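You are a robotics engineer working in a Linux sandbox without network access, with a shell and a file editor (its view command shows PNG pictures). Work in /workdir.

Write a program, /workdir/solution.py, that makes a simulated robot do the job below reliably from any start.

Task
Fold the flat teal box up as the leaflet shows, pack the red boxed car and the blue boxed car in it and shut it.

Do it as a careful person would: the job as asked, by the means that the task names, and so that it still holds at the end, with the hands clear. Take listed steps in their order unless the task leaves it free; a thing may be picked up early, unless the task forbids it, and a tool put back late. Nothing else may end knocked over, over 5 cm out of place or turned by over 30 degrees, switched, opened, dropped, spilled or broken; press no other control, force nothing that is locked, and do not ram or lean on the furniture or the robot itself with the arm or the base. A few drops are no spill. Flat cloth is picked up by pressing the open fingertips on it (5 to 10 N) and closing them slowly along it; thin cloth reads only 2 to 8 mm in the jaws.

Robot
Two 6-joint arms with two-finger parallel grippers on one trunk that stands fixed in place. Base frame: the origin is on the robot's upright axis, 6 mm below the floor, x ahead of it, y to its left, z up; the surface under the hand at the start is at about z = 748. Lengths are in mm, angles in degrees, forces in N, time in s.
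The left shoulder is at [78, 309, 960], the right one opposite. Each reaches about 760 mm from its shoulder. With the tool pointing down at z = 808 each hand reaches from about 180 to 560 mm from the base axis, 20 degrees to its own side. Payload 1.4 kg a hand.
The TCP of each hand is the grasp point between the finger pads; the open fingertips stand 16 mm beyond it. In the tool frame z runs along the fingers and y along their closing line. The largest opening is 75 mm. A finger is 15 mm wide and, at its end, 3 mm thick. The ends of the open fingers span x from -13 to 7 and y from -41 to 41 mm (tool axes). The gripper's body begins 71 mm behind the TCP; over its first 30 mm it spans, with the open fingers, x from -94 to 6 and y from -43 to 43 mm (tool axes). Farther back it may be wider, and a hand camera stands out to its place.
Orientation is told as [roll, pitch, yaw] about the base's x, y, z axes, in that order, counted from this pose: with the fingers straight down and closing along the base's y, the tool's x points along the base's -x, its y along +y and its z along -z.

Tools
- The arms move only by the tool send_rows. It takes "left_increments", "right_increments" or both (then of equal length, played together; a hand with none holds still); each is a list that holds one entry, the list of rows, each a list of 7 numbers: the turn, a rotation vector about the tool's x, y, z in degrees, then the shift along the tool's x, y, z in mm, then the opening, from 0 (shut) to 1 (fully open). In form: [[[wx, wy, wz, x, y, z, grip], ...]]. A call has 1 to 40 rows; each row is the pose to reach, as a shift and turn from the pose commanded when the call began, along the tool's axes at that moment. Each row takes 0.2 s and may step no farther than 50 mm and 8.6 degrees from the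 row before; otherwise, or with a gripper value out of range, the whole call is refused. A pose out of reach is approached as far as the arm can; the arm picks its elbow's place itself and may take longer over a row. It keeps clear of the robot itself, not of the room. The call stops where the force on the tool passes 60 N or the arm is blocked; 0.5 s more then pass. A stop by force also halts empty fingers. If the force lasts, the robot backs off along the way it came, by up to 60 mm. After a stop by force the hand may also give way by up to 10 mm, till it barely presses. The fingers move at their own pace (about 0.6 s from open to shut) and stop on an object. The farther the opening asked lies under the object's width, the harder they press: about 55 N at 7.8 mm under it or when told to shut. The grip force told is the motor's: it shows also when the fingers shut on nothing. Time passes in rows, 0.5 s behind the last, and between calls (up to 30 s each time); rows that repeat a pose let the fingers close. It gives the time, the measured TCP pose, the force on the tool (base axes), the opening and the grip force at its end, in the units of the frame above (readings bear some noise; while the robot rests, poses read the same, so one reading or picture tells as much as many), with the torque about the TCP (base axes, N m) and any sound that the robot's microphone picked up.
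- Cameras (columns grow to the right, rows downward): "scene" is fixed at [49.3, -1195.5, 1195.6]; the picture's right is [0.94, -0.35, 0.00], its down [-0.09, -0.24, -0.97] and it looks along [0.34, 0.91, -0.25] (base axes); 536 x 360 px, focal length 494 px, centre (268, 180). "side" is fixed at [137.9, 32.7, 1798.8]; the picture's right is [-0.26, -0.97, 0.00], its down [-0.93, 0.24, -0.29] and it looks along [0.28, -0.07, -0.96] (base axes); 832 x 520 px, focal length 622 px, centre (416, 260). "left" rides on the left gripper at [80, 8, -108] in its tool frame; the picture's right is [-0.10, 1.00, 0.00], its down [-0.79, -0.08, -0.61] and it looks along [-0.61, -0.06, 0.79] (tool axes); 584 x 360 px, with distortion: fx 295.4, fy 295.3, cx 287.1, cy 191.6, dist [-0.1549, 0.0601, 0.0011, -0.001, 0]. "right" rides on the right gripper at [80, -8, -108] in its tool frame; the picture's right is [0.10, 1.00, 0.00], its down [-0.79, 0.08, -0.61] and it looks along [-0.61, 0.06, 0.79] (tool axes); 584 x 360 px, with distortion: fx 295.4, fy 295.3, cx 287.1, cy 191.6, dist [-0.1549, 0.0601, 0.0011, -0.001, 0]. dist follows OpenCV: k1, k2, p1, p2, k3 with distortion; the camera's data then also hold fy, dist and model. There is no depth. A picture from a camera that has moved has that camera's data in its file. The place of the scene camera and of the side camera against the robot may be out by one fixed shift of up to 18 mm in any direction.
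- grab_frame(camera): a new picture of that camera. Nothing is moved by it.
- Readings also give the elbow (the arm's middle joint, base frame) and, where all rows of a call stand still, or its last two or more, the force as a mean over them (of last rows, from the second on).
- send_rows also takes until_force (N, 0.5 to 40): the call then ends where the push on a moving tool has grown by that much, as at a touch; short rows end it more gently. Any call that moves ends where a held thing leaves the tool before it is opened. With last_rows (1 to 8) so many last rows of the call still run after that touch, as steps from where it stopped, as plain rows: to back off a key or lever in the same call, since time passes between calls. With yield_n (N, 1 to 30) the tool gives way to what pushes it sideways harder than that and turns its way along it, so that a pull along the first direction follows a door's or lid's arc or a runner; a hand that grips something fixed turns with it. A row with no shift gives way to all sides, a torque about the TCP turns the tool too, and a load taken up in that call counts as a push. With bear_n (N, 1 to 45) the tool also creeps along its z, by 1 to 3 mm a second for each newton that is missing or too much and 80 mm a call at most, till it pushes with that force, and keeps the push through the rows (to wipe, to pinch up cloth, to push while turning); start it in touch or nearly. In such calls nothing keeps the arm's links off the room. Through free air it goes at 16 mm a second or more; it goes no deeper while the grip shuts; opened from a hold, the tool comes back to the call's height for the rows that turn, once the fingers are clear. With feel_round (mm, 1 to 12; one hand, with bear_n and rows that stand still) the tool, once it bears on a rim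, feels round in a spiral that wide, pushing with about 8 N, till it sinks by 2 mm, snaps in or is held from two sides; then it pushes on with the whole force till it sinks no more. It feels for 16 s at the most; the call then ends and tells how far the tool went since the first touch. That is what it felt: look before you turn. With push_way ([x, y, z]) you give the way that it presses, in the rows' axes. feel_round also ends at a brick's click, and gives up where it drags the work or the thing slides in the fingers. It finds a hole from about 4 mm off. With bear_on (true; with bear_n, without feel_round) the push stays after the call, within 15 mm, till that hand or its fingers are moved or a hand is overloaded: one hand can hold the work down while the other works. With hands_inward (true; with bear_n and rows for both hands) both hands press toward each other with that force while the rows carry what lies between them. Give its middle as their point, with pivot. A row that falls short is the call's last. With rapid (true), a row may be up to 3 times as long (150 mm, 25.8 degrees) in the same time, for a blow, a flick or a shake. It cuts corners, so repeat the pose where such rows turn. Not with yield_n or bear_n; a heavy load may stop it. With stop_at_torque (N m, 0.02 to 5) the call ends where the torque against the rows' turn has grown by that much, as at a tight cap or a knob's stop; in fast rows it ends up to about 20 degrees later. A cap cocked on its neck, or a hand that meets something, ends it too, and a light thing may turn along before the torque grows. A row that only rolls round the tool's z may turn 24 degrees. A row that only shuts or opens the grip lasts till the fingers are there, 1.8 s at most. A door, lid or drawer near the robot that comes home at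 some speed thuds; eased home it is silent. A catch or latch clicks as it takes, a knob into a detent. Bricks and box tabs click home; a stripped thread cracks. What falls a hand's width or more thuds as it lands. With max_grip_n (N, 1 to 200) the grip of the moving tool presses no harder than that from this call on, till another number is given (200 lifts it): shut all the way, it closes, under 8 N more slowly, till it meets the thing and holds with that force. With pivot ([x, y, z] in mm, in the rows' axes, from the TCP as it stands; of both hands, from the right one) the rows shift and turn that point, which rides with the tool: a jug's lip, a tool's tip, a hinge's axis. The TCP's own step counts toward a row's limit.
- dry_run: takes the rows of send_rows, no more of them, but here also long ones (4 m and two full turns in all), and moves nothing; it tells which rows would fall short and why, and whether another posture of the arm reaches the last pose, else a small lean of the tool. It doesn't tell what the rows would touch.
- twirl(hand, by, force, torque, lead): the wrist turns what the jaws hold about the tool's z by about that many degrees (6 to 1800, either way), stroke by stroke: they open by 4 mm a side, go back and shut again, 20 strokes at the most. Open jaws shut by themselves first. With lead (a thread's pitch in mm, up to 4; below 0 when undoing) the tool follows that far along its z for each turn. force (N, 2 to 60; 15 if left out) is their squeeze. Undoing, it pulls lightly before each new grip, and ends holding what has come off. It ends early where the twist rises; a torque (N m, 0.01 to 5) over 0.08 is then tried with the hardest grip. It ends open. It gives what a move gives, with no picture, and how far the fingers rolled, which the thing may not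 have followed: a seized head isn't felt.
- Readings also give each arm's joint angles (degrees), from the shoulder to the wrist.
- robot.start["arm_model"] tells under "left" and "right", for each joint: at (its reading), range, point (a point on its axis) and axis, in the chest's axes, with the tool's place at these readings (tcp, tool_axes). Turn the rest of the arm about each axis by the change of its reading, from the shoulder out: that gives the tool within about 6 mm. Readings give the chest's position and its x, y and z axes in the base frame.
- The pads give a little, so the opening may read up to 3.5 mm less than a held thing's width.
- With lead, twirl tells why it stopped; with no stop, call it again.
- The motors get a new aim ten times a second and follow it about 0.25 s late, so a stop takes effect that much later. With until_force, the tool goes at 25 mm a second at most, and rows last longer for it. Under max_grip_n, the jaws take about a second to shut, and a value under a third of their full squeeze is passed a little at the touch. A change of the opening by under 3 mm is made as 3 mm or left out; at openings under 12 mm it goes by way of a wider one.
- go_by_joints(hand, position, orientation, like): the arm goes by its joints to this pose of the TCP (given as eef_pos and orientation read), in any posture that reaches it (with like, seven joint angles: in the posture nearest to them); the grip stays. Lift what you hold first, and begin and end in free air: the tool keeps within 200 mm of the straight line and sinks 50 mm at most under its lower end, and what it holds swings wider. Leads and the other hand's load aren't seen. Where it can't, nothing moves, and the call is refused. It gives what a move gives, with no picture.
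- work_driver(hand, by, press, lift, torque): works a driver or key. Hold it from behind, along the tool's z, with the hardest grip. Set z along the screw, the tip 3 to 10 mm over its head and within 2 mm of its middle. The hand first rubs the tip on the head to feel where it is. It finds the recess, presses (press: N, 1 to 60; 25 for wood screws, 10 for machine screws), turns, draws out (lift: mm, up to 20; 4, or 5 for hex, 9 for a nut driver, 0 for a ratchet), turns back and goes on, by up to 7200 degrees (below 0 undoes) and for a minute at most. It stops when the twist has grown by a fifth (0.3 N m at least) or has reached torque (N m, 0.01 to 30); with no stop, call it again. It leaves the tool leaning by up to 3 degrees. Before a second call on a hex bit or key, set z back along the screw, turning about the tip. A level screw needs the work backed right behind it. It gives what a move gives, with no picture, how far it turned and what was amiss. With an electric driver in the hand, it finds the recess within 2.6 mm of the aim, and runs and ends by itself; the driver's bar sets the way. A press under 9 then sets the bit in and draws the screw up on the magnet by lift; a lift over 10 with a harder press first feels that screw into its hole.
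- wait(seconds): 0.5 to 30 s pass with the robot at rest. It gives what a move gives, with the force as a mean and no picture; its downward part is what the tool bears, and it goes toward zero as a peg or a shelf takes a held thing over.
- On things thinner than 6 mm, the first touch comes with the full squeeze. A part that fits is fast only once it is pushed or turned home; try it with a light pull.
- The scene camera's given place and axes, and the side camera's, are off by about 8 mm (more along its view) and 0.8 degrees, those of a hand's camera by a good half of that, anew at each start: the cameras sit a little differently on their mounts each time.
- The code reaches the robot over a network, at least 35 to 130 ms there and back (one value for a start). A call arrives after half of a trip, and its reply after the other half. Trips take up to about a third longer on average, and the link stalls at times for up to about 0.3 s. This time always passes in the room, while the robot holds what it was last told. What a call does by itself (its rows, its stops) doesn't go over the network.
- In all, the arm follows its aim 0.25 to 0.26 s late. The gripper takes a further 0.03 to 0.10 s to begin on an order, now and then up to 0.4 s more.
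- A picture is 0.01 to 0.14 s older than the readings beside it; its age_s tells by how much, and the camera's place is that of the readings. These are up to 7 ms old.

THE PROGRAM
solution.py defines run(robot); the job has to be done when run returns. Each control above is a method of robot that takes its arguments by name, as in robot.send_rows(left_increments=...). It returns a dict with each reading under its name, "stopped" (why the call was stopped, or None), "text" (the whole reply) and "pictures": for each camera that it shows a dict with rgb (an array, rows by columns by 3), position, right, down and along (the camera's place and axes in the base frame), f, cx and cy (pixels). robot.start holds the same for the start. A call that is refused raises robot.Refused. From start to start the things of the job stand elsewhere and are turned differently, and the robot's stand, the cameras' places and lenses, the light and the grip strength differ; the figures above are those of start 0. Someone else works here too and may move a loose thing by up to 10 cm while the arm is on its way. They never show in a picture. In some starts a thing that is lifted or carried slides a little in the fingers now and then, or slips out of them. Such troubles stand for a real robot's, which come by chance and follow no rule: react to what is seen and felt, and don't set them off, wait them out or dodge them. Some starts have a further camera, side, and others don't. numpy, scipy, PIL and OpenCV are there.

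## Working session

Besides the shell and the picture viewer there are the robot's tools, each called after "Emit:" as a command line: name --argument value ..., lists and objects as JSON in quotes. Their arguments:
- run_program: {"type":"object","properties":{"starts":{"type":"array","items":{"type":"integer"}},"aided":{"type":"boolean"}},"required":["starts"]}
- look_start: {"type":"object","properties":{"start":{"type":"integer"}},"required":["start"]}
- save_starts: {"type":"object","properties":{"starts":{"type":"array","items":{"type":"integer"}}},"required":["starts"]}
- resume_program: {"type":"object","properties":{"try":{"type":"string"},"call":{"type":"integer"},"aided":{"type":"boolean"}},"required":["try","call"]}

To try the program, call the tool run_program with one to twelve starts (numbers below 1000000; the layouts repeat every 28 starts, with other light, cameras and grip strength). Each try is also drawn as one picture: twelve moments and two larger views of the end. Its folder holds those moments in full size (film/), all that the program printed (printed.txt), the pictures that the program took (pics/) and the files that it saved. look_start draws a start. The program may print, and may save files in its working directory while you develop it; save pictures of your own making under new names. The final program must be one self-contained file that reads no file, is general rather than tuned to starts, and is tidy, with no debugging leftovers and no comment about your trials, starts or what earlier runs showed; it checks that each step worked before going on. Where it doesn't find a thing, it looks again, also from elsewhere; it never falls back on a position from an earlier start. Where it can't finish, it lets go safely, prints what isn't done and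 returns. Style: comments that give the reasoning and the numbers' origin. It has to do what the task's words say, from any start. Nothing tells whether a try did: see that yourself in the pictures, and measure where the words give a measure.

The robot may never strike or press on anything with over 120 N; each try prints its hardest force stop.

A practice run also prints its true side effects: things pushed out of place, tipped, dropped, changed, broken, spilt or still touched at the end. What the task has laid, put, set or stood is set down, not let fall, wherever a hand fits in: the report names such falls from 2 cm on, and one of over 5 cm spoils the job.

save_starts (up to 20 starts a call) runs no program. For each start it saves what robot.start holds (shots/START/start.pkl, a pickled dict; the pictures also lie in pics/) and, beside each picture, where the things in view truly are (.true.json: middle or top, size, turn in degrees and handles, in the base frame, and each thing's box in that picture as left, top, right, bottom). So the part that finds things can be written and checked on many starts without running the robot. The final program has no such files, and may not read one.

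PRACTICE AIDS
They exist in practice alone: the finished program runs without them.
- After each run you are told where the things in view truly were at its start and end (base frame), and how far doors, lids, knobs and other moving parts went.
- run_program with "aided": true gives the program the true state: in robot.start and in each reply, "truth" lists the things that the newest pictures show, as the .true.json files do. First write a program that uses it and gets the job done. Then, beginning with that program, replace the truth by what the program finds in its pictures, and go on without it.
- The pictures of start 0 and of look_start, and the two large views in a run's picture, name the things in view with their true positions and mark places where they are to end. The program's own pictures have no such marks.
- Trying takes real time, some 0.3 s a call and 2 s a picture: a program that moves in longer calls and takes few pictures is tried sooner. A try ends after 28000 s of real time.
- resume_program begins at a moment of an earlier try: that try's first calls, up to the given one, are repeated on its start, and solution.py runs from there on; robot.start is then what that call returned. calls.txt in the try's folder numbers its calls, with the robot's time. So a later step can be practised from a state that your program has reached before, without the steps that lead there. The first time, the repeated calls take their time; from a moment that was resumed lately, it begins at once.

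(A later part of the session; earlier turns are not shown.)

```bash
cd /workdir && cat src/h_move.py src/i_fold.py
```

```text
# ------------------------------------------------ moving the box and the cars

# Places of the box (x, y, yaw) where both arms reach the creases of a stage.
FOR_SIDES, FOR_FRONT, FOR_BACK = (334, 0, 0), (398, 22, -49), (325, 60, -66)
# Where the cars wait (x, y, the camera's heading), clear of the box in all three.
WAITING = {'red': (492, 215, 180), 'blue': (250, -252, 270)}
CAR_GRIP = 9                                # N: holds a carton without denting it
FRONT_HOLD = vec(-65.5, 25, 20), tool(270, 15, 90)


def wall_hold(angle):
    """Fingertips low on the right wall, which stands at `angle`."""
    point = Shape({'right wall': angle}).spot('right wall', 14, 35, CARD / 2)[0]
    return point, turn(U * (90 - angle)) @ turn(V * 10) @ tool(180)


def tipped(hold, edge, angle):
    """The hold when the tray is tipped about its floor's edge at u = `edge`."""
    R = turn(V * np.copysign(angle, edge))
    return U * edge + R @ (hold[0] - U * edge), R @ hold[1]


def on_car(place, height, camera, pitch=0, cant=0, opening=0):
    """Pose with the fingertips at `height` on both sides of a car.  The pads
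    widen away from the camera, so their middle lies 6 mm from the tips."""
    R = tool(camera, np.hypot(pitch, cant), camera + atan(cant, pitch))
    return Pose(place + Z * height + heading(camera) * 6 - TIP * R[:, 2], R, opening, np.zeros(6))


class Mover(Bench):
    def between(self, start, place, t):
        """The box's frame part of the way to a place.  It stays near the robot
        for as long as it can, since the leaflet stands close behind the lid."""
        x, y = place[:2] - start.origin[:2]
        return Frame(start.origin + vec(t * x - t * (1 - t) * abs(x), t * y, 0),
                     start.yaw + t * wrap(place[2] - start.yaw))

    def drag(self, place):
        """Slide the box with open fingertips, which grip it better than the table does."""
        self.place, press = None, 6
        for _ in range(7):
            if self.is_at(place):
                self.place = place
                return
            # On a flat blank any spot will do; between raised walls only the middle.
            room = 12 if self.angles['right wall'] else 70
            swing = np.clip(wrap(place[2] - self.frame.yaw), -40, 40)
            shift = place[:2] - self.frame.origin[:2]
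            goal = (*self.frame.origin[:2] + shift * 110 / max(110, norm(shift)), self.frame.yaw + swing)
            middle = self.between(self.frame, goal, 0.5)
            spot = middle.from_base(self.on_table(385, 0).origin).clip(-room, room) + Z * CARD
            arm = self.left if middle.to_base(spot)[1] > 0 else self.right
            camera = 130 * arm.sign - swing / 2 - self.frame.yaw
            R = tool(camera, 10, camera)
            self.park(self.other(arm))
            self.hover(arm, spot + Z * 85, R)
            arm.go(arm.at(spot + Z * 8, R, OPEN), step=15)
            arm.go(arm.at(spot, R, OPEN), arm.at(spot, R, OPEN, force=-Z * press), step=5)
            start, poses = arm.frame, []
            way = self.between(start, goal, 1).to_base(spot) - start.to_base(spot)
            for t in sweep(0, 1, 0.2):
                arm.frame = self.between(start, goal, t)
                friction = 0.4 * press * way @ arm.frame.axes / max(norm(way), 10)
                poses.append(arm.at(spot, R, OPEN, force=friction - Z * press))
            arm.go(*poses, step=8, swing=3, rest=1)
            self.frame = self.on_table(*goal)
            arm.go(arm.at(spot, R, OPEN), arm.at(spot + Z * 100, R, OPEN), rest=1)
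            self.look(arm)
            DEV.note(f'dragged {np.round(goal)}')  #dev
        raise Trouble('the box does not slide into place')

    def pinch(self, arm, hold, thickness):
        """Take hold of a standing wall."""
        point, R = hold
        self.hover(arm, point - R[:, 2] * 70, R, 32)
        arm.go(arm.at(point, R, 32), step=12)
        expect(arm.tip()[2] < point[2] + 9, 'the fingers did not get down over the wall')
        arm.jaws(0, grip=48, rest=3)
        DEV.note('pinched', arm)  #dev
        expect(abs(arm.width - thickness) < 1 + thickness / 4, 'the wall is not between the fingers')

    def carry(self, arm, hold, place):
        """Slide the box by the wall that is held."""
        start, poses = arm.frame, []
        for t in sweep(0, 1, 0.2):
            arm.frame = self.between(start, place, t)
            poses.append(arm.at(*hold))
        self.place, self.frame = place, self.on_table(*place)
        arm.go(*poses, step=8, swing=3, rest=2, loaded=True)
        DEV.note('carried', arm)  #dev

    def unpinch(self, arm, hold):
        point, R = hold
        arm.go(arm.at(point, R))
        arm.jaws(24)
        arm.go(arm.at(point - R[:, 2] * 65, R, 24), step=20)

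    def grasp(self, arm, place, yaw):
        """The most upright grasp of a car within reach: camera, pitch, cant."""
        home = atan(*(arm.points[0] - place)[1::-1]) % 360
        for lean in sorted(range(-32, 41, 8), key=abs):
            for camera in sorted((yaw % 360, (yaw + 180) % 360), key=lambda c: abs(c - home)):
                grasp = camera, lean * cos(home - camera), np.clip(lean * sin(home - camera), -14, 14)
                if all(arm.can_reach(on_car(place, height, *grasp)) for height in (5, 70)):
                    return grasp
        raise Trouble('a car is out of reach')

    def pick_car(self, arm, colour):
        """Grip a car and raise it just off the table."""
        for _ in range(4):
            car = self.cars[colour]
            grasp = self.grasp(arm, car.place, car.yaw)
            arm.travel(on_car(car.place, 70, *grasp, OPEN), rest=2)
            arm.trim()
            views = [View(arm, self.link.picture(arm))]
            seen = self.cars[colour] = find_car(views, colour, car.place, 110)
            DEV.car(self, views, colour)  #dev
            if seen.score < 0.4:
                raise Moved(f'the {colour} car is not where it was')
            if norm(seen.place - car.place) < 15 and abs(wrap(seen.yaw - car.yaw, 180)) < 12:
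                break
        grasp = (grasp[0] + wrap(seen.yaw - grasp[0], 180),) + grasp[1:]
        arm.go(on_car(seen.place, 55, *grasp, 66), on_car(seen.place, 8, *grasp, 66), step=12, rest=1)
        expect(norm(arm.pose()[0] - arm.aim.p) < 10, f'the fingers did not get down beside the {colour} car')
        arm.jaws(0, grip=CAR_GRIP, rest=2)
        DEV.note(f'gripped {colour} {np.round(grasp)}', arm)  #dev
        expect(20 < arm.width < 46, f'the {colour} car is not between the fingers')
        arm.go(on_car(seen.place, 19, *grasp), step=6, loaded=True)
        return grasp[:2]

    def carry_car(self, arm, colour, stops, pitch=0):
        """Carry it by way of (place, height of its underside, camera) stops."""
        try:
            arm.go(*(on_car(place, 8 + height, camera, pitch) for place, height, camera in stops),
                   step=14, swing=6, rest=1, loaded=True)
        finally:
            self.cars[colour] = self.cars[colour]._replace(
                place=self.on_table(*arm.pose()[0][:2]).origin, score=0)
        if arm.width < 20:
            raise Slipped(f'the {colour} car has left the fingers')

    def set_car_down(self, arm, colour, place, camera, pitch=0):
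        # Aiming low makes up for the arm's friction, so the car stands before it is let go.
        arm.go(on_car(place, 4, camera, pitch), step=7, rest=2, loaded=True)
        DEV.note(f'set {colour} {arm.pose()[0] - arm.aim.p}', arm)  #dev
        expect(arm.pose()[0][2] < arm.aim.p[2] + 13, f'the {colour} car does not get down')
        opening = arm.width + 12
        arm.go(on_car(place, 7, camera, pitch), on_car(place, 7, camera, pitch, 0, opening))
        arm.go(on_car(place, 75, camera, pitch, 0, opening), step=15, grip=200)
        self.cars[colour] = self.cars[colour]._replace(place=place, yaw=camera, score=1)

    def put_aside(self, colour):
        """Move a car to its waiting place, unless the blank still lies there."""
        x, y, camera = WAITING[colour]
        goal = self.on_table(x, y, camera)
        outline = self.frame.from_base(goal.to_base(np.c_[CAR_RIM[:, :2] * (105, 170), 0 * CAR_RIM[:, 0]]))
        if any(panel.covers(outline).any() for panel in PANELS.values()):
            return
        if self.cars[colour].score < 0.4:
            self.seek_car(colour)
        if norm(self.cars[colour].place - goal.origin) < 10 and abs(wrap(self.cars[colour].yaw - camera, 180)) < 20:
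            return
        arm = self.arm_for(colour)
        first, pitch = self.pick_car(arm, colour)
        start = self.cars[colour].place
        # The way bends toward the middle of the table, where nothing else stands.
        middle = (start + 2 * goal.origin) / 3 - V * arm.sign * min(30, 0.1 * norm(start - goal.origin))
        self.carry_car(arm, colour, [(middle, 11, camera), (goal.origin, 11, camera)], pitch)
        self.set_car_down(arm, colour, goal.origin, camera, pitch)
        self.park(arm)

    def pack(self, colour):
        """Set a car in its half of the tray.  It goes low as far as it can."""
        arm = self.arm_for(colour)
        if self.cars[colour].score < 0.4:
            self.seek_car(colour)
        first, pitch = self.pick_car(arm, colour)
        goal = self.frame.to_base((2, 30 * arm.sign, CARD))
        if arm is self.left:
            beside, camera = self.frame.to_base((0, 125, 0)), (self.frame.yaw + 180) % 360
            before = camera
        else:                               # between the lid and the robot's body
            beside, camera, before = self.frame.to_base((100, -130, 0)), self.frame.yaw % 360, 264
        self.carry_car(arm, colour, [((self.cars[colour].place + beside) / 2, 11, (first + before) / 2),
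                                     (beside, 11, before), (beside, 55, before),
                                     ((beside + goal) / 2, 54, before), (goal, 52, camera), (goal, 15, camera)], pitch)
        self.set_car_down(arm, colour, goal, camera, pitch)


# ------------------------------------------------------------------ folding

# Strokes that fold an ear.  At each angle of the ear: the camera's heading, the
# lean and its heading, and the fingertips' place along and up the ear.
EAR_STROKES = {
    'right front ear': ((0, 270, 20, 270, 36, 23), (145, 270, 20, 270, 36, 23)),
    'left front ear': ((0, 265, 18, 135, 45, 15), (45, 262, 22, 135, 45, 15),
                       (110, 226, 8, 135, 45, 22), (140, 213, 8, 135, 45, 22)),
    'right back ear': ((0, 175, 22, -25, 38, 20), (168, 200, 22, 15, 38, 20)),
    'left back ear': ((0, 200, 22, -5, 38, 20), (168, 185, 22, -25, 38, 20)),
}
ROLL = ('front wall', 'wall top', 'inner wall')
ROLL_LINE = 25                              # v of the hand that rolls the front


def rolling_tool(pitch):
    """Jaws across the front wall, the wrist leaning by `pitch` away from the tray."""
    return turn(V * -pitch) @ tool(270, np.interp(pitch, (20, 36), (15, 8)), 90)


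def on_inner_wall(angles, reach=32):
    return Shape(dict(zip(ROLL, angles))).spot('inner wall', reach, ROLL_LINE, -1.2)


class Folder(Mover):
    def hold_down(self, arm, u, v):
        """Press the floor to the table with shut fingers."""
        R, spot = tool(180, 22, 90 * arm.sign), vec(u, v, CARD)
        self.hover(arm, spot + Z * 72, R, 0)
        arm.go(arm.at(spot + Z * 7, R), step=15)
        arm.go(arm.at(spot, R), arm.at(spot, R, force=-Z * 18), step=5)

    def lift_off(self, arm):
        eased = arm.aim._replace(wrench=np.zeros(6))
        arm.go(eased, eased._replace(p=eased.p + Z * 80), step=20)

    def crease(self, arm, name, along, camera, peak, enough, tilt=38):
        """Fold up a panel beside one that lies on the table, with one hand."""
        panel, R = PANELS[name], tool(camera)
        hinge = panel.out * panel.hinge + abs(panel.axis) * along + Z * CARD
        for _ in range(5):
            self.hover(arm, hinge + Z * 68, R)
            if self.angles[name] > enough:
                return
            self.straddle(arm, name, hinge, R, peak, np.interp(self.angles[name], (25, 45), (tilt, 26)))
        raise Trouble(f'the {name} does not stay up')

    def straddle(self, arm, name, hinge, R, peak, tilt):
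        """One finger stands on the card inside the crease; the other bites the
        panel's edge and lifts it as the hand tilts.  Once the panel is steep
        enough, shutting the jaws bends it over."""
        panel, start = PANELS[name], self.angles[name]
        inside = min(panel.length + 7, 69 - panel.length * cos(start))
        level, press = -2.7, 28             # at this tilt the outer finger is down on the table

        def rise(a):
            """The panel's angle to the line between the fingertips."""
            return np.degrees(np.arcsin(min(0.97, sin(start) + inside / panel.length * sin(a - level))))

        def span(a):
            return inside * cos(a) + panel.length * cos(rise(a)) + CARD / 2 * sin(rise(a))

        def pose(a, gap, force=0, bite=0, height=0):
            return arm.at(hinge - panel.out * inside + Z * height, turn(panel.axis * a) @ R, gap,
                          -panel.out, -Z * force, max(gap - bite, 0))

        wide, near = min(OPEN, span(level) + 12), span(level)
        arm.go(pose(level - 1, wide, height=13), step=15, rest=1)
        arm.trim()
        arm.go(pose(level - 1, wide), pose(level - 1, wide, 4), pose(level - 1, near - 2, 4),
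               pose(level - 1, near - 2, 5), pose(level, near, press, 2), pose(level, near, press, 12),
               step=6, grip=13)
        DEV.note('shut', arm, -panel.out)  #dev
        self.worked(name, tilt + rise(tilt))
        arm.go(*(pose(a, span(a) - 2, press, 10) for a in sweep(level, tilt, 3.2)), rest=1)
        DEV.note(f'top {rise(tilt) + tilt:.0f} {span(tilt):.0f}', arm, -panel.out)  #dev
        if rise(tilt) > 60:
            # The outer finger pushes on the panel's edge at first, later with its tip on the face.
            gap = min(inside * cos(tilt) + panel.length * cos(peak - tilt) + CARD / 2 if peak < tilt + 90 else OPEN,
                      (inside * sin(peak) + CARD / 2) / sin(peak - tilt))
            self.worked(name, peak)
            arm.go(*(pose(tilt, g, press, 4) for g in sweep(arm.width, gap, 4)), rest=2, grip=18)
            DEV.note(f'over {gap:.0f}', arm, -panel.out)  #dev
        wide = np.clip(arm.width + 18, 58, OPEN)
        arm.go(*(pose(tilt, arm.width + t * (wide - arm.width), press * (1 - t)) for t in sweep(0, 1, 0.13)),
               pose(tilt - 12, wide, height=22), pose(tilt - 20, wide, height=50), step=15, grip=200)
        DEV.note('open', arm, -panel.out)  #dev

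    def overbend_left_wall(self):
        """No hand is free for the left wall while the front is rolled, so it
        has to stand upright by itself: press it nearly flat."""
        arm, peak = self.left, 160

        def push(angle, share=1, down=0):
            point, normal = Shape({'left wall': angle}).spot('left wall', 34, 0, -1.5)
            # Past 133 degrees the ears scrape on their neighbours.
            force = normal * np.interp(angle, (65, 133, 140, 150, 160), (0, 4.5, 9, 15, 16)) * share - Z * down
            return point, tool(180, np.interp(angle, (30, 120, 170), (45, 28, 15)), 90), 0, None, force

        for _ in range(3):
            first = min(45, self.angles['left wall'] - 20)
            point, R = push(first)[:2]
            self.hover(arm, point + Z * 65, R, 0)
            if self.angles['left wall'] > 80:
                return
            self.hold_down(self.right, 0, -25)
            arm.go(*(arm.at(*push(angle)) for angle in np.r_[first, sweep(first, peak, 5.1)]), step=12, rest=1)
            for down in range(2, 13, 2):
                DEV.note('peak', arm)  #dev
                if arm.tip()[2] < 17.5:
                    break
                arm.go(arm.at(*push(peak, 1, down)), rest=1)
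            self.worked('left wall', peak)
            for name in ('left front ear', 'left back ear'):
                self.angles[name], self.unsure[name] = -35, (-60, 5)
            point, R = push(60)[:2]
            arm.go(*(arm.at(*push(angle, 0.5)) for angle in range(peak, 59, -8)), arm.at(point + Z * 65, R), step=12)
            self.lift_off(self.right)
            DEV.note('free')  #dev
        raise Trouble('the left wall does not stay upright')

    def fold_ear(self, arm, name, enough, helper=None):
        """Push an ear round with the side of the shut fingers."""
        side, stroke = name.split()[0], np.array(EAR_STROKES[name])
        wall, sign, peak = side + ' wall', 1 if side == 'left' else -1, stroke[-1, 0]

        def push(angle, share=1, clear=0):
            camera, lean, toward, reach, height = (np.interp(angle, stroke[:, 0], row) for row in stroke.T[1:])
            R = tool(camera, lean, toward)
            point, normal = Shape({wall: self.angles[wall], name: angle}).touch(
                name, reach, sign * (PANELS[wall].hinge + height), R)
            return point - normal * clear, R, 0, None, normal * share * (0.7 + max(angle, 0) / 140)

        for _ in range(4):
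            point, R = push(min(self.angles[name], 70), 0, 9)[:2]
            self.hover(arm, point + Z * 55, R, 0)
            if self.angles[name] > enough:
                return
            if helper:
                self.hold_down(helper, 25, 15)
            first = self.angles[name]
            point, R = push(first, 0, 9)[:2]
            arm.go(arm.at(point + Z * 45, R), arm.at(point, R), step=12)
            self.worked(name, peak)
            arm.go(*(arm.at(*push(angle)) for angle in sweep(first, peak, 8)), rest=2)
            DEV.note(f'ear {push(peak)[0]}', arm)  #dev
            free = self.angles[name] - 18
            point, R = push(free)[:2]
            arm.go(*(arm.at(*push(angle, 0)) for angle in sweep(peak, free, 10)), arm.at(point + Z * 55, R), step=15)
            if helper:
                self.lift_off(helper)
                self.park(helper)
            DEV.note('free')  #dev
            peak = min(peak + 6, 174)
        raise Trouble(f'the {name} does not stay folded')

    def raise_front_wall(self):
        """Tip the tray, get a finger under the front and lift it.  The right
        hand keeps its wall leaning out until the front wall has the ears."""
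        left, right = self.arms
        self.hover(left, vec(-178, ROLL_LINE, 65), rolling_tool(25), 0)
        right.go(right.at(*wall_hold(80)), right.at(*tipped(wall_hold(80), 69, 15)), step=6, swing=3, rest=1)
        DEV.note('tipped', right)  #dev
        left.go(*(left.at((u, ROLL_LINE, z), rolling_tool(pitch))
                  for u, z, pitch in ((-170, 35, 30), (-162, 17, 36), (-139, 16, 36))), step=10, rest=1)
        DEV.note('under', left)  #dev
        right.go(right.at(*wall_hold(80), force=-Z * 2), step=4, swing=2, rest=1)
        DEV.note('down', right)  #dev
        self.worked('front wall', 70)
        poses = []
        for angle, pitch in ((25, 36), (45, 34), (70, 28)):
            point, normal = on_inner_wall((angle, 3, 2), 25)
            poses.append(left.at(point, rolling_tool(pitch), force=normal * 2))
        left.go(*poses, step=6, rest=1)
        right.go(right.at(*wall_hold(94), force=-Z * 5), swing=3, rest=1)
        DEV.note('upright', left)  #dev
        DEV.peek(self, left)  #dev

    def roll_inner_wall(self):
        """Bend the top over, then take both walls between the fingers and
        draw the inner one down."""
        arm, poses = self.left, []
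        for angles, pitch in (((90, 8, 6), 20), ((90, 25, 15), 18), ((90, 45, 20), 10), ((90, 72, 18), 0)):
            point, normal = Shape(dict(zip(ROLL, angles))).touch('inner wall', 32, ROLL_LINE, rolling_tool(pitch))
            poses.append(arm.at(point, rolling_tool(pitch), force=normal * 3.5))
        arm.go(*poses, step=6, rest=1)
        DEV.note('over', arm)  #dev
        point, normal = on_inner_wall(angles)
        arm.go(*(arm.at(point, rolling_tool(-2), gap, U, normal * 4) for gap in range(0, 57, 8)), rest=1)
        arm.go(arm.at(point, rolling_tool(15), 56, U, normal * 4), swing=4, rest=1)
        DEV.note('opened', arm, U)  #dev
        for top, inner, pitch in ((82, 25, 15), (82, 42, 12), (82, 61, 8), (80, 78, 3), (72, 98, 0)):
            point, normal = on_inner_wall((90, top, inner))
            gap = (point[0] + 70.5) / cos(pitch) - 1        # the rear finger stays on the front wall
            arm.go(arm.at(point, rolling_tool(pitch), gap, U, normal * 4 + U * 2 - Z * 3), step=5, rest=1)
            DEV.note(f'{top} {inner}', arm, U)  #dev
        arm.go(arm.at((-65, ROLL_LINE, 15), rolling_tool(0), force=-Z * 5), rest=5, grip=20)
        DEV.note('shut', arm, U)  #dev
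        arm.go(arm.at((-63, ROLL_LINE, 20), rolling_tool(0), force=-Z * 4), rest=5, grip=45)
        DEV.note('pinched', arm, U)  #dev
        expect(6 < arm.width < 11, 'the inner wall does not lie against the front wall')

    def lock_tabs(self):
        """With the tabs over their slots, a press on the wall's top drives them in."""
        left, right = self.arms
        self.unpinch(right, wall_hold(92))
        R, spot = tool(180, 23, -25), vec(-61, -58, 46)
        right.go(right.at(spot + Z * 30, R), rest=2)
        right.go(right.at(spot, R), right.at(spot, R, force=-Z * 8), step=6, rest=1)
        height = right.tip()[2]
        DEV.note('on', right)  #dev
        for force in (18, 26, 32, 38):
            right.go(right.at(spot, R, force=-Z * force), rest=1)
            DEV.note(force, right)  #dev
            if right.tip()[2] < height - 2.5 - force / 12:
                break
        left.jaws(22, rest=1)
        right.go(right.at(spot + Z * 2, R), right.at(spot + Z * 40, R))
        DEV.note('locked', right)  #dev
        self.angles.update(dict.fromkeys(ROLL + ('left wall', 'right wall', 'left front ear', 'right front ear'), 90))
        self.unsure.pop('front wall', None)
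```

```bash
cd /workdir && cat src/j_lid.py w_all.py devh.py ed.py build.py
```

```text
# ------------------------------------------------------------------ the lid

def on_lid(back, lid, reach):
    return Shape({'back wall': back, 'lid': lid}).spot('lid', reach, 0, -2.2)


def on_flap(lid, flap):
    return Shape({'back wall': 90, 'lid': lid, 'flap': flap}).spot('flap', 19, 0, -2.2)[0]


FLAP_TOOL = tool(270, 22, 130)
CREASE_MOMENT = 120                         # N mm that bend a long crease


class Job(Folder):
    def push_lid(self, back, lid, reach, lean, share=1.0, gap=0, extra=NOTHING):
        point, normal = on_lid(back, lid, reach)
        return self.right.at(point, tool(270, lean, 0), gap, -U if gap else None,
                             normal * share * CREASE_MOMENT / reach + extra)

    def raise_back_wall(self):
        """Tip the tray, get a finger under the lid and push it up.  The back
        wall sinks again to about 35 degrees, which leaves the tray open."""
        left, right = self.arms
        self.hover(right, vec(262, 0, 75), tool(270, 20, 0), 0)
        left.go(left.at(*tipped(FRONT_HOLD, -70.5, 14)), swing=3, rest=1)
        DEV.note('tipped', left)  #dev
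        right.go(right.at((255, 0, 25), tool(270, 36, 0)), right.at((215, 0, 15), tool(270, 42, 0)), step=10, rest=1)
        left.go(left.at(*FRONT_HOLD, force=-Z * 6), swing=3, rest=1)
        DEV.note('down', right)  #dev
        self.worked('back wall', 76)
        right.go(*(self.push_lid(back, 8, reach, lean, 0.8)
                   for back, reach, lean in ((25, 105, 42), (45, 95, 42), (70, 85, 32), (92, 75, 20))), step=10, rest=2)
        DEV.note('up', right)  #dev
        right.go(*(self.push_lid(back, 0, reach, lean, 0)
                   for back, reach, lean in ((80, 85, 28), (60, 105, 38), (36, 125, 38), (34, 155, 22))),
                 right.at((270, -20, 160), tool(270, 15, 0)), step=15)
        DEV.note('rest')  #dev

    def lower_lid(self):
        left, right = self.arms
        self.hover(left, vec(-100, 0, 80), FLAP_TOOL, 0)
        self.hover(right, vec(280, -30, 170), tool(270, 15, 0), 72)
        back = self.angles['back wall']
        left.go(left.at((-85, 0, 25), FLAP_TOOL), left.at((-73, 0, 25), FLAP_TOOL), step=10)
        right.go(self.push_lid(back - 7, 0, 150, 30, 0, 72), self.push_lid(back - 6, 0, 115, 40, 0, 72), step=15)
        self.worked('back wall', 90)
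        self.worked('lid', 68)
        right.go(self.push_lid(65, 0, 112, 34, 1, 72), self.push_lid(91, 8, 105, 25, 1, 72), step=8, rest=1)
        DEV.note('up', right, -U)  #dev
        for down in (3, 4.5, 6, 7.5, 9):
            right.go(self.push_lid(91, 10, 52, 28, 1, 72, -Z * down), step=8, rest=1)
            reach = norm((right.tip(-U) - on_lid(90, 0, 0)[0])[::2])
            DEV.note(f'slid {reach:.0f}', right, -U)  #dev
            if reach < 57:
                break
        right.go(*(self.push_lid(91, lid, reach, 33, 1, 72, -Z * 1.5) for lid in (20, 27, 34)), step=8, rest=1)
        DEV.note('34', right, -U)  #dev
        left.go(left.at((-105, 0, 40), FLAP_TOOL), left.at((-115, 0, 105), FLAP_TOOL), step=15)
        right.go(*(self.push_lid(91, lid, reach, 33, 1, 72, U * cos(lid) * 1.5) for lid in range(38, 69, 6)),
                 step=8, rest=1)
        point, normal = on_lid(90, 68, reach)
        DEV.note(f'arc {point}', right, -U)  #dev
        extra = right.settle(point, tool(270, 33, 0), normal * 2.2, 6, 72, -U) - normal * 2.2
        gap = (71.5 - point[0]) / cos(33) - 1
        right.go(self.push_lid(90, 68, reach, 33, 1, gap, extra), rest=2)
        DEV.note(f'backed {extra}', right, -U)  #dev
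        DEV.peek(self, left)  #dev
        return reach, gap, extra

    def shut(self):
        left, right = self.arms
        reach, gap, extra = self.lower_lid()
        first, force = self.angles['flap'], 4
        left.go(left.at(on_flap(68, first - 25), FLAP_TOOL), step=15, rest=1)
        for lid, flap, share in ((68, first, 0), (68, first + 15, .8), (68, 108, 1), (68, 108, 1), (73, 106, 1), (79, 103, 1)):
            push = force * share * vec(sin(lid), 0, -cos(lid)) - Z * (lid - 68) / 8
            self.link.move({left: [left.at(on_flap(lid, flap), FLAP_TOOL, force=push)],
                            right: [self.push_lid(90, lid, reach, 33, 1 - 0.45 * share, gap, extra - U * force * share * 0.6)]},
                           step=4, rest=2)
            DEV.note(f'{lid} {flap:.0f} {force:.1f} {on_flap(lid, flap)} rear {right.tip(U)}', left)  #dev
            if flap > 100:
                force = np.clip(force + 0.2 * (right.tip(U)[0] - 71.5 - left.tip()[0] + on_flap(lid, flap)[0]), 2, 10)
        self.link.move({left: [left.at(on_flap(79, 103) - U * 8, FLAP_TOOL)],
                        right: [self.push_lid(90, 81, reach, 33, 1.65, gap, extra)]}, step=4, rest=1)
        DEV.note('eased')  #dev
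        left.go(left.at((-100, 0, 70), FLAP_TOOL))
        right.go(*(self.push_lid(90, 91, reach, 25, share, 70) for share in (1.8, 2.4)), step=4, rest=2)
        DEV.note('pressed', right, -U)  #dev
        right.go(self.push_lid(90, 91, reach, 25, 0, 70), self.push_lid(90, 40, reach, 25, 0, 70),
                 right.at((120, 0, 150), tool(270, 20, 0), OPEN), step=8)
        self.angles.update({'back wall': 88, 'lid': 93, 'flap': 86})
        self.link.wait(5)
        self.hover(left, vec(-100, 0, 110), FLAP_TOOL)
        DEV.note('off')  #dev

    def lay_out(self):
        for colour in WAITING:
            self.put_aside(colour)
        self.drag(FOR_SIDES)
        self.park(*self.arms)
        for colour in WAITING:
            self.put_aside(colour)

    def fold_sides(self):
        left, right = self.arms
        self.crease(left, 'right wall', 0, 180, 135, 60)
        self.park(left)
        self.crease(right, 'left wall', 0, 180, 135, 55)
        right.travel(right.at((0, -100, 100), tool(180, 22, -90), OPEN), rest=0)
        self.overbend_left_wall()

    def fold_front(self):
        left, right = self.arms
        self.fold_ear(right, 'right front ear', 62, helper=left)
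        self.hover(right, vec(40, -100, 90), wall_hold(75)[1])
        hold = wall_hold(self.angles['right wall'])
        self.pinch(right, hold, 2.2)
        self.carry(right, hold, FOR_FRONT)
        right.go(*(right.at(*wall_hold(angle), force=-Z * 8) for angle in np.linspace(self.angles['right wall'], 82, 3)),
                 swing=4, rest=2)
        self.angles['right wall'] = 82
        self.fold_ear(left, 'left front ear', 60)
        self.raise_front_wall()
        self.roll_inner_wall()
        self.lock_tabs()
        right.go(right.at((130, -130, 130), tool(240, 10, 0), OPEN))
        left.go(left.at(FRONT_HOLD[0] - FRONT_HOLD[1][:, 2] * 65, FRONT_HOLD[1], 22), step=20)

    def fold_back(self):
        left, right = self.arms
        self.pinch(left, FRONT_HOLD, 8.8)
        self.carry(left, FRONT_HOLD, FOR_BACK)
        left.go(left.at(*FRONT_HOLD, force=-Z * 6), rest=1)
        self.fold_ear(right, 'right back ear', 84)
        self.fold_ear(right, 'left back ear', 84)
        self.crease(right, 'right wing', 190, 0, 174, 91, tilt=29)
        self.crease(right, 'left wing', 190, 0, 174, 91)
        self.crease(right, 'flap', 0, 270, 122, 54)
        self.raise_back_wall()
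        self.unpinch(left, FRONT_HOLD)

    def pack_red(self):
        self.hover(self.left, vec(-60, 25, 95), tool(200, 10, 135))
        self.pack('red')
        self.park(self.left)

    def pack_blue(self):
        right = self.right
        self.park(right)
        self.pack('blue')
        right.go(right.at((30, -31, 170), tool(-20, 8, 0), OPEN), right.at((200, -31, 185), tool(270), OPEN))


STAGES = (('find the box and the cars', Job.survey), ('lay out the work', Job.lay_out),
          ('fold the side walls', Job.fold_sides), ('fold and lock the front', Job.fold_front),
          ('fold the back and the lid', Job.fold_back), ('pack the red car', Job.pack_red),
          ('pack the blue car', Job.pack_blue), ('shut the box', Job.shut))
import sys; sys.path.insert(0,'/workdir')
import box,traceback
from box import *
from devh import *
FROM=None
def run(robot):
    if FROM: job=DEV.restore(robot,f'/workdir/runs/{FROM[0]}/state_{FROM[1]}.pkl'); k0=FROM[1]
    else: job=Job(Counted(robot)); k0=0
    DEV.dump('start.pkl',{k:v for k,v in robot.start.items() if k!='pictures'})
    try:
        for k in range(k0,len(STAGES)):
            if k>k0: DEV.save(job,k)
            STAGES[k][1](job)
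    except Trouble as e:
        DEV.note('TROUBLE '+str(e)); print(k,e,[f'{f.name}:{f.lineno}' for f in traceback.extract_tb(e.__traceback__)][1:4])
"""development hooks: logging, truth, checkpoints"""
import pickle, numpy as np
from lib0 import SHORT
np.set_printoptions(precision=1,suppress=True,linewidth=170)
LONG={v:k for k,v in {'LS':'left wall','RS':'right wall','LFE':'left front ear','RFE':'right front ear','LBE':'left back ear','RBE':'right back ear','FW':'front wall','WT':'wall top','IW':'inner wall','BW':'back wall','LID':'lid','LW':'left wing','RW':'right wing','FL':'flap'}.items()}
def load(path):
    f=open(path,'rb'); L=[]
    while 1:
        try: L.append(pickle.load(f))
        except EOFError: return L
class Counted:
    def __init__(s,r): s._r=r; s.start=r.start; s.Refused=r.Refused; DEV.take(r.start)
    def __getattr__(s,k):
        f=getattr(s._r,k)
        def g(**a):
            DEV.n+=1; r=f(**a); DEV.take(r); return r
        return g
class Dev:
    n=0; t=0; tips=[]; ang={}; seen={}; box=None; cars=[]; truth=[]; verbose=True; dry=False
    def take(s,r):
        s.t=r.get('t',s.t); s.truth=r.get('truth',[]); cars=[]
        for t in s.truth:
            n=t['name']
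            if n=='flat teal box': s.box=[*t['centre'],(t['yaw']+270)%360-180,t['tilt']]
            elif n[14:] in SHORT: s.ang[SHORT[n[14:]]]=t['now']
            elif n=='boxed car': cars.append(t)
        s.cars=cars
    def dump(s,name,x):
        if not s.dry:
            with open(name,'ab') as f: pickle.dump(x,f)
    def say(s,*a):
        if not s.dry:
            with open('dev.txt','a') as f: print(f'{s.n} {s.t:.0f}s',*a,file=f)
    def log(s,link,todo):
        r=link.reply; note=[l for l in r['text'].split('\n') if not l.startswith(('stops so far','t:','left_','right_','left joints','right joints','chest','truth'))]
        if note: s.say('NOTE',note)
        s.dump('log.pkl',dict(n=s.n,t=r['t'],**{a.name:dict(frm=a.sent,path=np.array([q for q,_ in todo.get(a,[])[:40]]),q=a.q,w=a.width,bias=a.bias,F=r[a.name+'_ft_force'],tip=a.tip()) for a in link.arms}))
    def note(s,tag,arm=None,side=None):
        ch=' '.join(f'{k}{v:.0f}' for k,v in sorted(s.ang.items()) if abs(v-s.seen.get(k,0))>1.5 and not s.seen.update({k:v}))
        b=s.box and ' '.join(f'{x:.0f}' for x in s.box)
        s.say(tag,*([arm.tip(side),arm.width] if arm else []),'' if b==s.seen.get('box') else f'<{b}>',ch); s.seen['box']=b
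    off=None
    def rel(s,frame):
        "frame error against the truth, in the box's axes, less the calibration's own shift"
        from box import Frame,vec,wrap
        if not s.box or s.off is None: return ''
        t=Frame(s.off.to_base(vec(*s.box[:3])),s.box[3]+s.off.yaw); return np.r_[t.from_base(frame.origin),wrap(frame.yaw-t.yaw)]
    def anchor(s,job):
        from box import Frame,vec,turn,Z
        if not s.box: return
        y=job.frame.yaw-s.box[3]; s.off=Frame(job.frame.origin-turn(Z*y)@vec(*s.box[:3]),y); s.say('anchor',job.frame.origin-s.box[:3],round(y,1))
        for c in job.cars: s.car(job,[],c)
    def keep(s,job,view,**k):
        a=view.arm; s.dump('looks.pkl',dict(n=s.n,h=a.name,c=view.lens,q=view.q,arms=[(b.q,b.width,b.errors) for b in job.arms],frame=tuple(job.frame),angles=dict(job.angles),unsure=dict(job.unsure),ang=dict(s.ang),box=s.box,cars=s.cars,**k))
    def look(s,job,view,fit,tag):
        s.keep(job,view,tag=tag,fit=(fit.angles,fit.axes,fit.origin))
        if tag=='survey': return
        d=np.sqrt(np.diag(fit.covariance))[6:]
        s.say(tag,view.arm.name[0],f'{fit.share:.2f}/{fit.found}',s.rel(fit.frame),*[f"{LONG[k]}{'?' if k in job.unsure else ''}{a:.0f}/{s.ang.get(LONG[k],0):.0f}~{e:.1f}" for (k,a),e in zip(fit.angles.items(),d) if k in LONG and (k in job.unsure or s.ang and abs(a-s.ang.get(LONG[k],0))>4)])
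    def peek(s,job,arm):
        from box import View
        if not s.dry: s.keep(job,View(arm,job.link.picture(arm)),tag='peek')
    def car(s,job,views,colour):
        from box import wrap,vec
        c=job.cars[colour]; e=''
        if views: s.keep(job,views[-1],tag='car',colour=colour,car=tuple(c))
        if s.cars and s.off is not None:
            t=min(s.cars,key=lambda t:np.linalg.norm(t['centre']-c.place)); e=np.r_[(c.place-s.off.to_base(t['centre']))[:2],wrap(c.yaw-t['yaw']-s.off.yaw,180)]
        s.say('car',colour,c.place,f'{c.yaw:.0f} score {c.score:.2f} err',e)
    def save(s,job,name):
        if s.dry: return
        l=job.link; r,rep=l.robot,l.reply; l.robot=l.reply=None
        pickle.dump((job,s.n,s.ang,s.off),open(f'state_{name}.pkl','wb')); l.robot,l.reply=r,rep; s.say('SAVED',name)
    def restore(s,robot,path):
        job,s.n,ang,s.off=pickle.load(open(path,'rb')); s.ang.update(ang); job.link.robot=Counted(robot); job.link.reply=robot.start; return job
DEV=Dev()
import glob
def sub(p,*pairs):
    p=(glob.glob(f'/workdir/src/{p}_*.py') or ['/workdir/'+p])[0]; s=open(p).read()
    for a,b in zip(pairs[::2],pairs[1::2]):
        assert s.count(a)==1,(a,s.count(a)); s=s.replace(a,b)
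    open(p,'w').write(s)
import glob,sys
src=''.join(open(f).read() for f in sorted(glob.glob('/workdir/src/*.py'))).rstrip()+'\n'
open('/workdir/box.py','w').write(src.replace('import re\n','import re; from devh import DEV\n',1))
open('/workdir/final.py','w').write(''.join(l for l in src.splitlines(True) if not l.rstrip().endswith('#dev')))
```

```bash
cd /workdir && cat src/d_view.py src/e_calib.py src/f_cars.py
```

```text
# ----------------------------------------------------------- seeing the box

Fit = namedtuple('Fit', 'frame angles axes origin covariance found share seen')
# Outline of a finger: z, x of its back, its thickness (tool frame).
FINGER = ((17, -7, 3), (-20, -42, 12), (-58, -94, 29))
# Balls that cover a hand: x, z (tool frame) and radius.
HAND_BALLS = ((-20, -25, 45), (-44, -65, 62), (-44, -130, 42), (-44, -180, 45), (85, -120, 28), (35, -140, 25))
# How far a fit may stray from the expected tilts, yaw (degrees) and x, y, z.
CALIBRATED = vec(.3, .3, 4, 12, 12, 1.2)
UNCALIBRATED = vec(10, 10, 10, 60, 60, 60)


class View:
    """A hand camera's picture, with the camera's place at that moment."""

    def __init__(self, arm, picture):
        self.arm, self.q, self.lens = arm, arm.q, picture
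        self.locate()
        self.rgb = picture['rgb'].astype(np.float32)
        r, g, b = np.moveaxis(cv2.GaussianBlur(self.rgb, (0, 0), 0.6), 2, 0)
        self.cyan = (g + b) / 2 - r
        # +1 on teal in any light; -1 on wood, grey and the blue car.
        teal = (self.cyan - 2.5 * np.maximum(b - 1.3 * g, 0)) / (r + g + b + 30)
        # Slits and far cut edges are too thin to lose the colour: they count by their dip.
        around = cv2.morphologyEx(self.cyan, cv2.MORPH_CLOSE, np.ones((7, 7)))
        dip = (around - self.cyan) / (abs(around) + 12)
        self.teal = np.maximum(np.minimum((teal - 0.055) / 0.045, 1) - 4 * np.maximum(dip - 0.15, 0), -1)
        self.free = self.not_robot()

    def locate(self):
        """Work out the camera's place with the arm's present calibration."""
        (p, R, _, _), (place, axes) = self.arm.chain(self.q + self.arm.offset(self.q)), self.arm.mount()
        self.eye, self.axes, self.tip = p + R @ place, R @ axes, p + TIP * R[:, 2]

    def in_lens(self, points):
        """Pixels of points in the camera's frame; far off for those out of view."""
        k1, k2, p1, p2, _ = self.lens['dist']
        depth = np.maximum(points[..., 2], 1e-3)
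        x, y = points[..., 0] / depth, points[..., 1] / depth
        rr = np.minimum(x * x + y * y, 3)
        x, y = np.clip(x, -9, 9), np.clip(y, -9, 9)
        radial = 1 + rr * (k1 + k2 * rr) + 2 * (p1 * y + p2 * x)
        return np.stack([self.lens['f'] * (x * radial + p2 * rr) + self.lens['cx'] - 0.5,
                         self.lens['fy'] * (y * radial + p1 * rr) + self.lens['cy'] - 0.5], axis=-1)

    def pixels(self, points):
        return self.in_lens((points - self.eye) @ self.axes)

    @staticmethod
    def lookup(image, pixels):
        column, row = np.moveaxis(np.rint(pixels).astype(int), -1, 0)
        return image[row.clip(0, image.shape[0] - 1), column.clip(0, image.shape[1] - 1)]

    def not_robot(self):
        free = np.zeros(self.teal.shape, np.uint8)
        free[1:300, 1:-1] = 1               # the gripper's body fills the rows below
        for arm in self.arm.link.arms:
            p, R, joints, _ = arm.chain(arm.q + arm.offset(arm.q))
            for s in (-1, 1):
                finger = np.array([(x, s * (arm.width / 2 + y), z) for z, back, thick in FINGER
                                   for x in (back, 7) for y in (0, thick)]) @ R.T + p
                if ((finger - self.eye) @ self.axes[:, 2]).min() > 30:
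                    cv2.fillConvexPoly(free, cv2.convexHull(self.pixels(finger).astype(np.int32)), 0)
            balls = [(p + R @ vec(x, 0, z), radius) for x, z, radius in HAND_BALLS]
            balls += [(centre, 40) for centre in np.linspace(joints[2], joints[3], 6)]
            for centre, radius in balls if arm is not self.arm else ():
                depth = (centre - self.eye) @ self.axes[:, 2]
                if depth > radius:
                    cv2.circle(free, self.pixels(centre).astype(int).tolist(),
                               int(1.15 * radius * self.lens['f'] / depth), 0, -1)
        return cv2.erode(free, np.ones((9, 9), np.uint8)) > 0

    def normals(self, points, ways, across):
        pixels = self.pixels(points)
        normals = (self.pixels(points + ways) - pixels)[:, ::-1] * (1, -1)
        normals *= np.sum(normals * (self.pixels(points + across) - pixels), axis=1, keepdims=True)
        return pixels, normals / (np.linalg.norm(normals, axis=1, keepdims=True) + 1e-12)

    @staticmethod
    def drops(image, pixels, normals, offsets):
        """By how much the image falls over 2 px, at offsets along the normals."""
        at = pixels[:, None] + normals[:, None] * offsets[..., None]
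        before, after = (map_coordinates(image, np.moveaxis(at + s * normals[:, None], 2, 0)[::-1],
                                         order=1, mode='nearest') for s in (-1, 1))
        return before - after

    def find_edges(self, pixels, normals, reach):
        """Offsets along the normals to where the teal ends, and which were found."""
        offsets = np.arange(-reach, reach + 0.1, 0.5)
        drops = self.drops(self.teal, pixels, normals, offsets)
        drops *= self.lookup(self.free, pixels[:, None] + normals[:, None] * offsets[:, None])
        best = np.argmax(drops * np.exp(-0.5 * (offsets / reach) ** 2), axis=1)
        # The unscaled colour difference tells the exact place: blur doesn't shift it.
        near = offsets[best, None] + np.arange(-2, 2.1, 0.5)
        weights = self.drops(self.cyan, pixels, normals, near)
        weights = np.maximum(weights - 0.6 * weights.max(1, keepdims=True), 1e-6)
        return np.sum(weights * near, 1) / weights.sum(1), drops[np.arange(len(best)), best] > 0.6

    def match(self, shape, axes, origin, reach, panels=True):
        """The model's edges in view, and where the picture has them."""
        index, points, ways, across = shape.edges(
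            (self.eye - origin) @ axes, 1.7 / self.lens['f'],
            lambda points: panels & self.lookup(self.free, self.pixels(points @ axes.T + origin)))
        points = points @ axes.T + origin
        pixels, normals = self.normals(points, ways @ axes.T, across @ axes.T)
        return (index, points, pixels, normals) + self.find_edges(pixels, normals, reach)

    def search(self, frame, angles, reach, swing, step):
        """The frame within `reach` and `swing` that has most teal just inside
        the box's outline and least just outside, with that score."""
        eye, margin = frame.from_base(self.eye), 1.1 * step
        _, points, _, across = Shape(angles).edges(eye, margin / norm(eye), lambda points: points[:, 0] < np.inf)
        every = len(points) // 90 + 1
        probes = np.array([points - margin * across, points + margin * across])[:, ::every]
        grid = np.arange(-reach, reach + 0.1, step)
        shifts = np.array([(x, y, 0) for x in grid for y in grid])
        teal, best = cv2.GaussianBlur(self.teal, (0, 0), 1.5) * self.free, []
        for yaw in np.linspace(-swing, swing, 2 * int(swing / step * 2) + 1):
            turned = Frame(frame.origin, frame.yaw + yaw)
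            inside, outside = self.lookup(teal, self.pixels(turned.to_base(probes)[:, None] + shifts[:, None]))
            # An outline across plain card or plain table counts against a place.
            scores = (np.sum(inside - outside - 0.6 * abs(inside * outside), axis=1)
                      - np.linalg.norm(shifts, axis=1) / step / 3 - abs(yaw) / step)
            best.append((scores.max(), Frame(frame.origin + shifts[scores.argmax()], turned.yaw)))
        return max(best, key=lambda b: b[0])

    def scan(self, fit, name, low, high):
        """The angle of one crease at which most edges are where they should be."""
        k = NAMES.index(name)
        panels = (TURNS_WITH[:, k] | TURNS_WITH[k])[EDGE_PANEL]

        def score(angle):
            offsets, found = self.match(Shape({**fit.angles, name: angle}), fit.axes, fit.origin, 4, panels)[4:]
            return np.sum(found * np.exp(-0.5 * (offsets / 2) ** 2) - 0.35) - 0.01 * abs(angle - fit.angles[name])

        return max(np.arange(low, high + 1, 4.0), key=score)

    def fit(self, frame, angles, spread=CALIBRATED, play=None, reaches=(10, 6, 4, 2.5, 2.5), skip=()):
        """Refine the box's pose and crease angles on the edges.  `play` tells by
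        how much each crease may have changed; panels in `skip` are left out.
        The pose turns about the fingertip, where it has to be right."""
        spread = np.r_[spread, [(play or {}).get(name, 0.01) for name in NAMES]]
        panels = ~TURNS_WITH[:, [NAMES.index(name) for name in skip]].any(1)[EDGE_PANEL]
        x = np.zeros(len(spread))

        def state():
            R = turn(x[:3])
            return (R @ frame.axes, self.tip + R @ (frame.origin - self.tip) + x[3:6],
                    {name: angles.get(name, 0) + change for name, change in zip(NAMES, x[6:])})

        for reach in reaches:
            axes, origin, now = state()
            shape = Shape(now)
            index, points, pixels, normals, offsets, found = self.match(shape, axes, origin, reach, panels)
            # Pixels that an edge shifts per mm that its point moves, then per unknown.
            rate = np.array([np.sum((self.pixels(points + e) - pixels) * normals, 1) for e in np.eye(3)]).T
            J = [np.radians(np.cross(points - self.tip, rate)), rate]
            for k, panel in enumerate(PANELS.values()):
                pivot = axes @ (shape.R[k] @ panel.pivot + shape.t[k]) + origin
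                J.append(np.radians(np.cross(points - pivot, rate) @ axes @ shape.R[k] @ panel.axis)
                         * TURNS_WITH[EDGE_PANEL[index], k])
            J, change = np.column_stack(J), np.zeros(len(x))
            for scale in (1, 0.5, 0.25, 0.25):
                # Neighbouring samples share their errors: each counts as good to 2 px.
                weights = found / (1 + ((offsets - J @ change) / (scale * reach)) ** 2) / 2 ** 2
                covariance = np.linalg.inv((J.T * weights) @ J + np.diag(spread ** -2))
                change = covariance @ ((J.T * weights) @ offsets - x / spread ** 2)
            x += change
        good = found & (abs(offsets - J @ change) < 1.3)
        axes, origin, now = state()
        yaw = frame.yaw + x[2]
        level = Frame(self.tip - turn(Z * yaw) @ axes.T @ (self.tip - origin), yaw)
        seen = {name: (np.sum(good[EDGE_PANEL[index] == k]), np.sum(EDGE_PANEL[index] == k))
                for k, name in enumerate(NAMES)}
        return Fit(level, now, axes, origin, covariance, good.sum(), good.sum() / max(len(good), 1), seen)


# -------------------------------------------------------------- calibration

def finger_outline(s):
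    """Corners of the end of a fully open finger; the first is its very tip."""
    return np.array([(x, s * (38.2 + y), z)
                     for z, front, back, thick in ((16, 4, -3, 2.2), (0, 4.5, -20, 5), (-12, 5, -32, 8.5))
                     for x in (front, back) for y in (0, thick)])


def find_fingertips(views):
    """Pairs of a fingertip and its pixel.  Over many views the fingers stay
    dark and grey, while what lies behind them averages bright and coloured."""
    view = views[0]
    image = np.mean([abs(v.cyan) + 0.3 * np.minimum(v.rgb.max(2), 130) for v in views], axis=0)
    place, axes = view.arm.mount(0 * ERROR_SPREAD)
    tips, reach = [], 32
    for s in (-1, 1):
        pixels = view.in_lens((finger_outline(s) - place) @ axes)
        left, top = pixels[0].astype(int) - (22, 10)
        finger = np.ones((34 * 8, 44 * 8), np.float32)
        cv2.fillConvexPoly(finger, cv2.convexHull(((pixels - (left, top) + 0.5) * 8).astype(np.int32)), 0)
        scores = cv2.matchTemplate(image[top - reach:top + 34 + reach, left - reach:left + 44 + reach],
                                   cv2.resize(finger, (44, 34), interpolation=cv2.INTER_AREA), cv2.TM_CCOEFF_NORMED)
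        _, score, _, at = cv2.minMaxLoc(cv2.resize(scores, None, fx=8, fy=8, interpolation=cv2.INTER_CUBIC))
        DEV.tips.append(score)  #dev
        if score > 0.8:
            tips.append((finger_outline(s)[0], pixels[0] + (np.array(at) + 0.5) / 8 - 0.5 - reach))
    return tips


def calibrate(arms, surveys):
    """Set the arms' errors so that all (view, fit) pairs of a survey see the
    blank in one level frame.  Returns the last survey's frame and how many
    standard deviations each of its views is off."""
    sights = []
    for k, survey in enumerate(surveys):
        for view, fit in survey:
            # Play in the joints adds 0.15 degrees and 0.6 mm to a fit's own doubt.
            doubt = fit.covariance[:6, :6] + np.diag(vec(.15, .15, .15, .6, .6, .6) ** 2)
            sights.append((k, view, fit, view.arm.error_terms(view.q), np.linalg.inv(np.linalg.cholesky(doubt))))
    views = {arm: [sight[1] for sight in sights if sight[1].arm is arm] for arm in arms}
    tips = {arm: find_fingertips(views[arm]) for arm in arms}
    guesses = [survey[-1][1].frame for survey in surveys]

    def unpack(x):
        errors, height, shifts = np.split(x, [2 * len(ERROR_SPREAD), 2 * len(ERROR_SPREAD) + 1])
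        return (dict(zip(arms, errors.reshape(2, -1) * ERROR_SPREAD)),
                [Frame(np.r_[guess.origin[:2] + shift[:2], guesses[0].origin[2] + height], guess.yaw + shift[2])
                 for guess, shift in zip(guesses, shifts.reshape(-1, 3))])

    def misfits(x):
        errors, frames = unpack(x)
        mounts = {arm: arm.mount(errors[arm]) for arm in arms}
        result = []
        for k, view, fit, terms, whiten in sights:
            p, R = view.arm.chain(view.q + (errors[view.arm][:18].reshape(3, 6) * terms).sum(0))[:2]
            place, axes = mounts[view.arm]
            change = R @ axes @ view.axes.T
            result.append(whiten @ np.r_[rotvec(change @ fit.axes @ frames[k].axes.T),
                                         p + R @ place + change @ (view.tip - view.eye)
                                         - frames[k].to_base((view.tip - fit.origin) @ fit.axes)])
        for arm, (place, axes) in mounts.items():
            result += [(views[arm][0].in_lens((tip - place) @ axes) - pixel) / 0.3 for tip, pixel in tips[arm]]
        return result + [x[:2 * len(ERROR_SPREAD)]]

    x = np.r_[np.concatenate([arm.errors / ERROR_SPREAD for arm in arms]), np.zeros(1 + 3 * len(surveys))]
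    for _ in range(3):
        now = np.concatenate(misfits(x))
        J = np.array([np.concatenate(misfits(x + 0.01 * e)) - now for e in np.eye(len(x))]).T / 0.01
        x -= np.linalg.lstsq(J, now, rcond=None)[0]
    errors, frames = unpack(x)
    for arm in arms:
        arm.recalibrate(errors[arm])
    return frames[-1], [norm(m) for m, sight in zip(misfits(x), sights) if sight[0] == len(surveys) - 1]


# ---------------------------------------------------------- seeing the cars

Car = namedtuple('Car', 'place yaw length score')
CAR_LENGTH, CAR_HEIGHT = 86, 28             # middle of the sizes; the width is 0.42 of the length
# Points along the four sides of a carton, in lengths, with their outward normals.
CAR_RIM = np.array([(a, s * 0.21, 0, s) for s in (-1, 1) for a in np.linspace(-0.43, 0.43, 6)]
                   + [(s * 0.5, a, s, 0) for s in (-1, 1) for a in np.linspace(-0.16, 0.16, 6)])


def car_tint(view, colour):
    """High on the carton, also under glare; low on the wood and its shadows."""
    r, g, b = np.moveaxis(cv2.GaussianBlur(view.rgb, (0, 0), 0.7), 2, 0)
    if colour == 'red':
        return (r - g - 1.2 * np.maximum(g - b, 0)) / (r + g + 150)
    return (b - np.maximum(g, r - 40)) / (b + g + 40)


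def car_scores(tints, places, yaw, length, margin):
    """How well a carton shows at each of the places, from 0 to 1."""
    axes = turn(Z * yaw)[:, :2]
    rim, out = places[:, None] + length * CAR_RIM[:, :2] @ axes.T, CAR_RIM[:, 2:] @ axes.T
    top = places[:, None] + Z * CAR_HEIGHT + np.outer((-.46, .46, -.37, .37), length * axes[:, 0])
    total = weight = 0
    for view, tint in tints.items():
        # The outline runs along the foot of the sides in view and the top of the others.
        outline = rim + Z * CAR_HEIGHT * (np.sum((view.eye - rim) * out, axis=2, keepdims=True) < 0)
        pixels = view.pixels(np.hstack([outline - margin * out, outline + 1.5 * margin * out, top]))
        inside, outside, ends, panel = np.split(
            map_coordinates(tint, np.moveaxis(pixels, -1, 0)[::-1], order=1), [24, 48, 50], axis=1)
        free = view.lookup(view.free, pixels)
        sides = (np.tanh((inside - outside) / 0.1) * free[:, :24]).reshape(-1, 4, 6).mean(2)
        # The top has a white panel between coloured ends.
        printed = (np.tanh((ends - panel) / 0.1) * free[:, 50:]).mean(1)
        total = total + np.c_[sides, printed]
        weight = weight + np.c_[free[:, :24].reshape(-1, 4, 6).mean(2), free[:, 50:].mean(1)]
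    marks = np.sort(total / np.maximum(weight, 1), axis=1)
    return marks @ vec(.3, .25, .2, .15, .1)         # the weak marks tell a carton from a mat's corner


def find_car(views, colour, near, reach):
    """The likeliest carton of that colour within `reach` of `near`, at its height."""
    def grid(centre, half, step):
        steps = np.arange(-half, half + 0.1, step)
        return centre + np.array([(x, y, 0) for x in steps for y in steps])

    tints, places = {view: car_tint(view, colour) for view in views}, grid(near, reach, 5)
    places = places[np.any([view.lookup(cv2.dilate(tint, np.ones((35, 35))) * view.free > 0.07,
                                        view.pixels(places + Z * CAR_HEIGHT / 2))
                            for view, tint in tints.items()], axis=0)]
    best = Car(near, 0, CAR_LENGTH, 0)
    if len(places) == 0:
        return best
    yaws = np.arange(0, 180, 10)
    scores = np.array([car_scores(tints, places, yaw, CAR_LENGTH, 3.5) for yaw in yaws])
    for _ in range(3):
        k, at = np.unravel_index(scores.argmax(), scores.shape)
        fine = grid(places[at], 6, 1.5)
        for yaw in yaws[k] + np.arange(-7.5, 8, 2.5):
            for length in CAR_LENGTH + vec(-7, -3.5, 0, 3.5, 7):
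                found = car_scores(tints, fine, yaw, length, 1.5)
                if found.max() > best.score:
                    best = Car(fine[found.argmax()], yaw, length, found.max())
        scores[:, np.linalg.norm(places - places[at], axis=1) < 12] = -1
    return best
```

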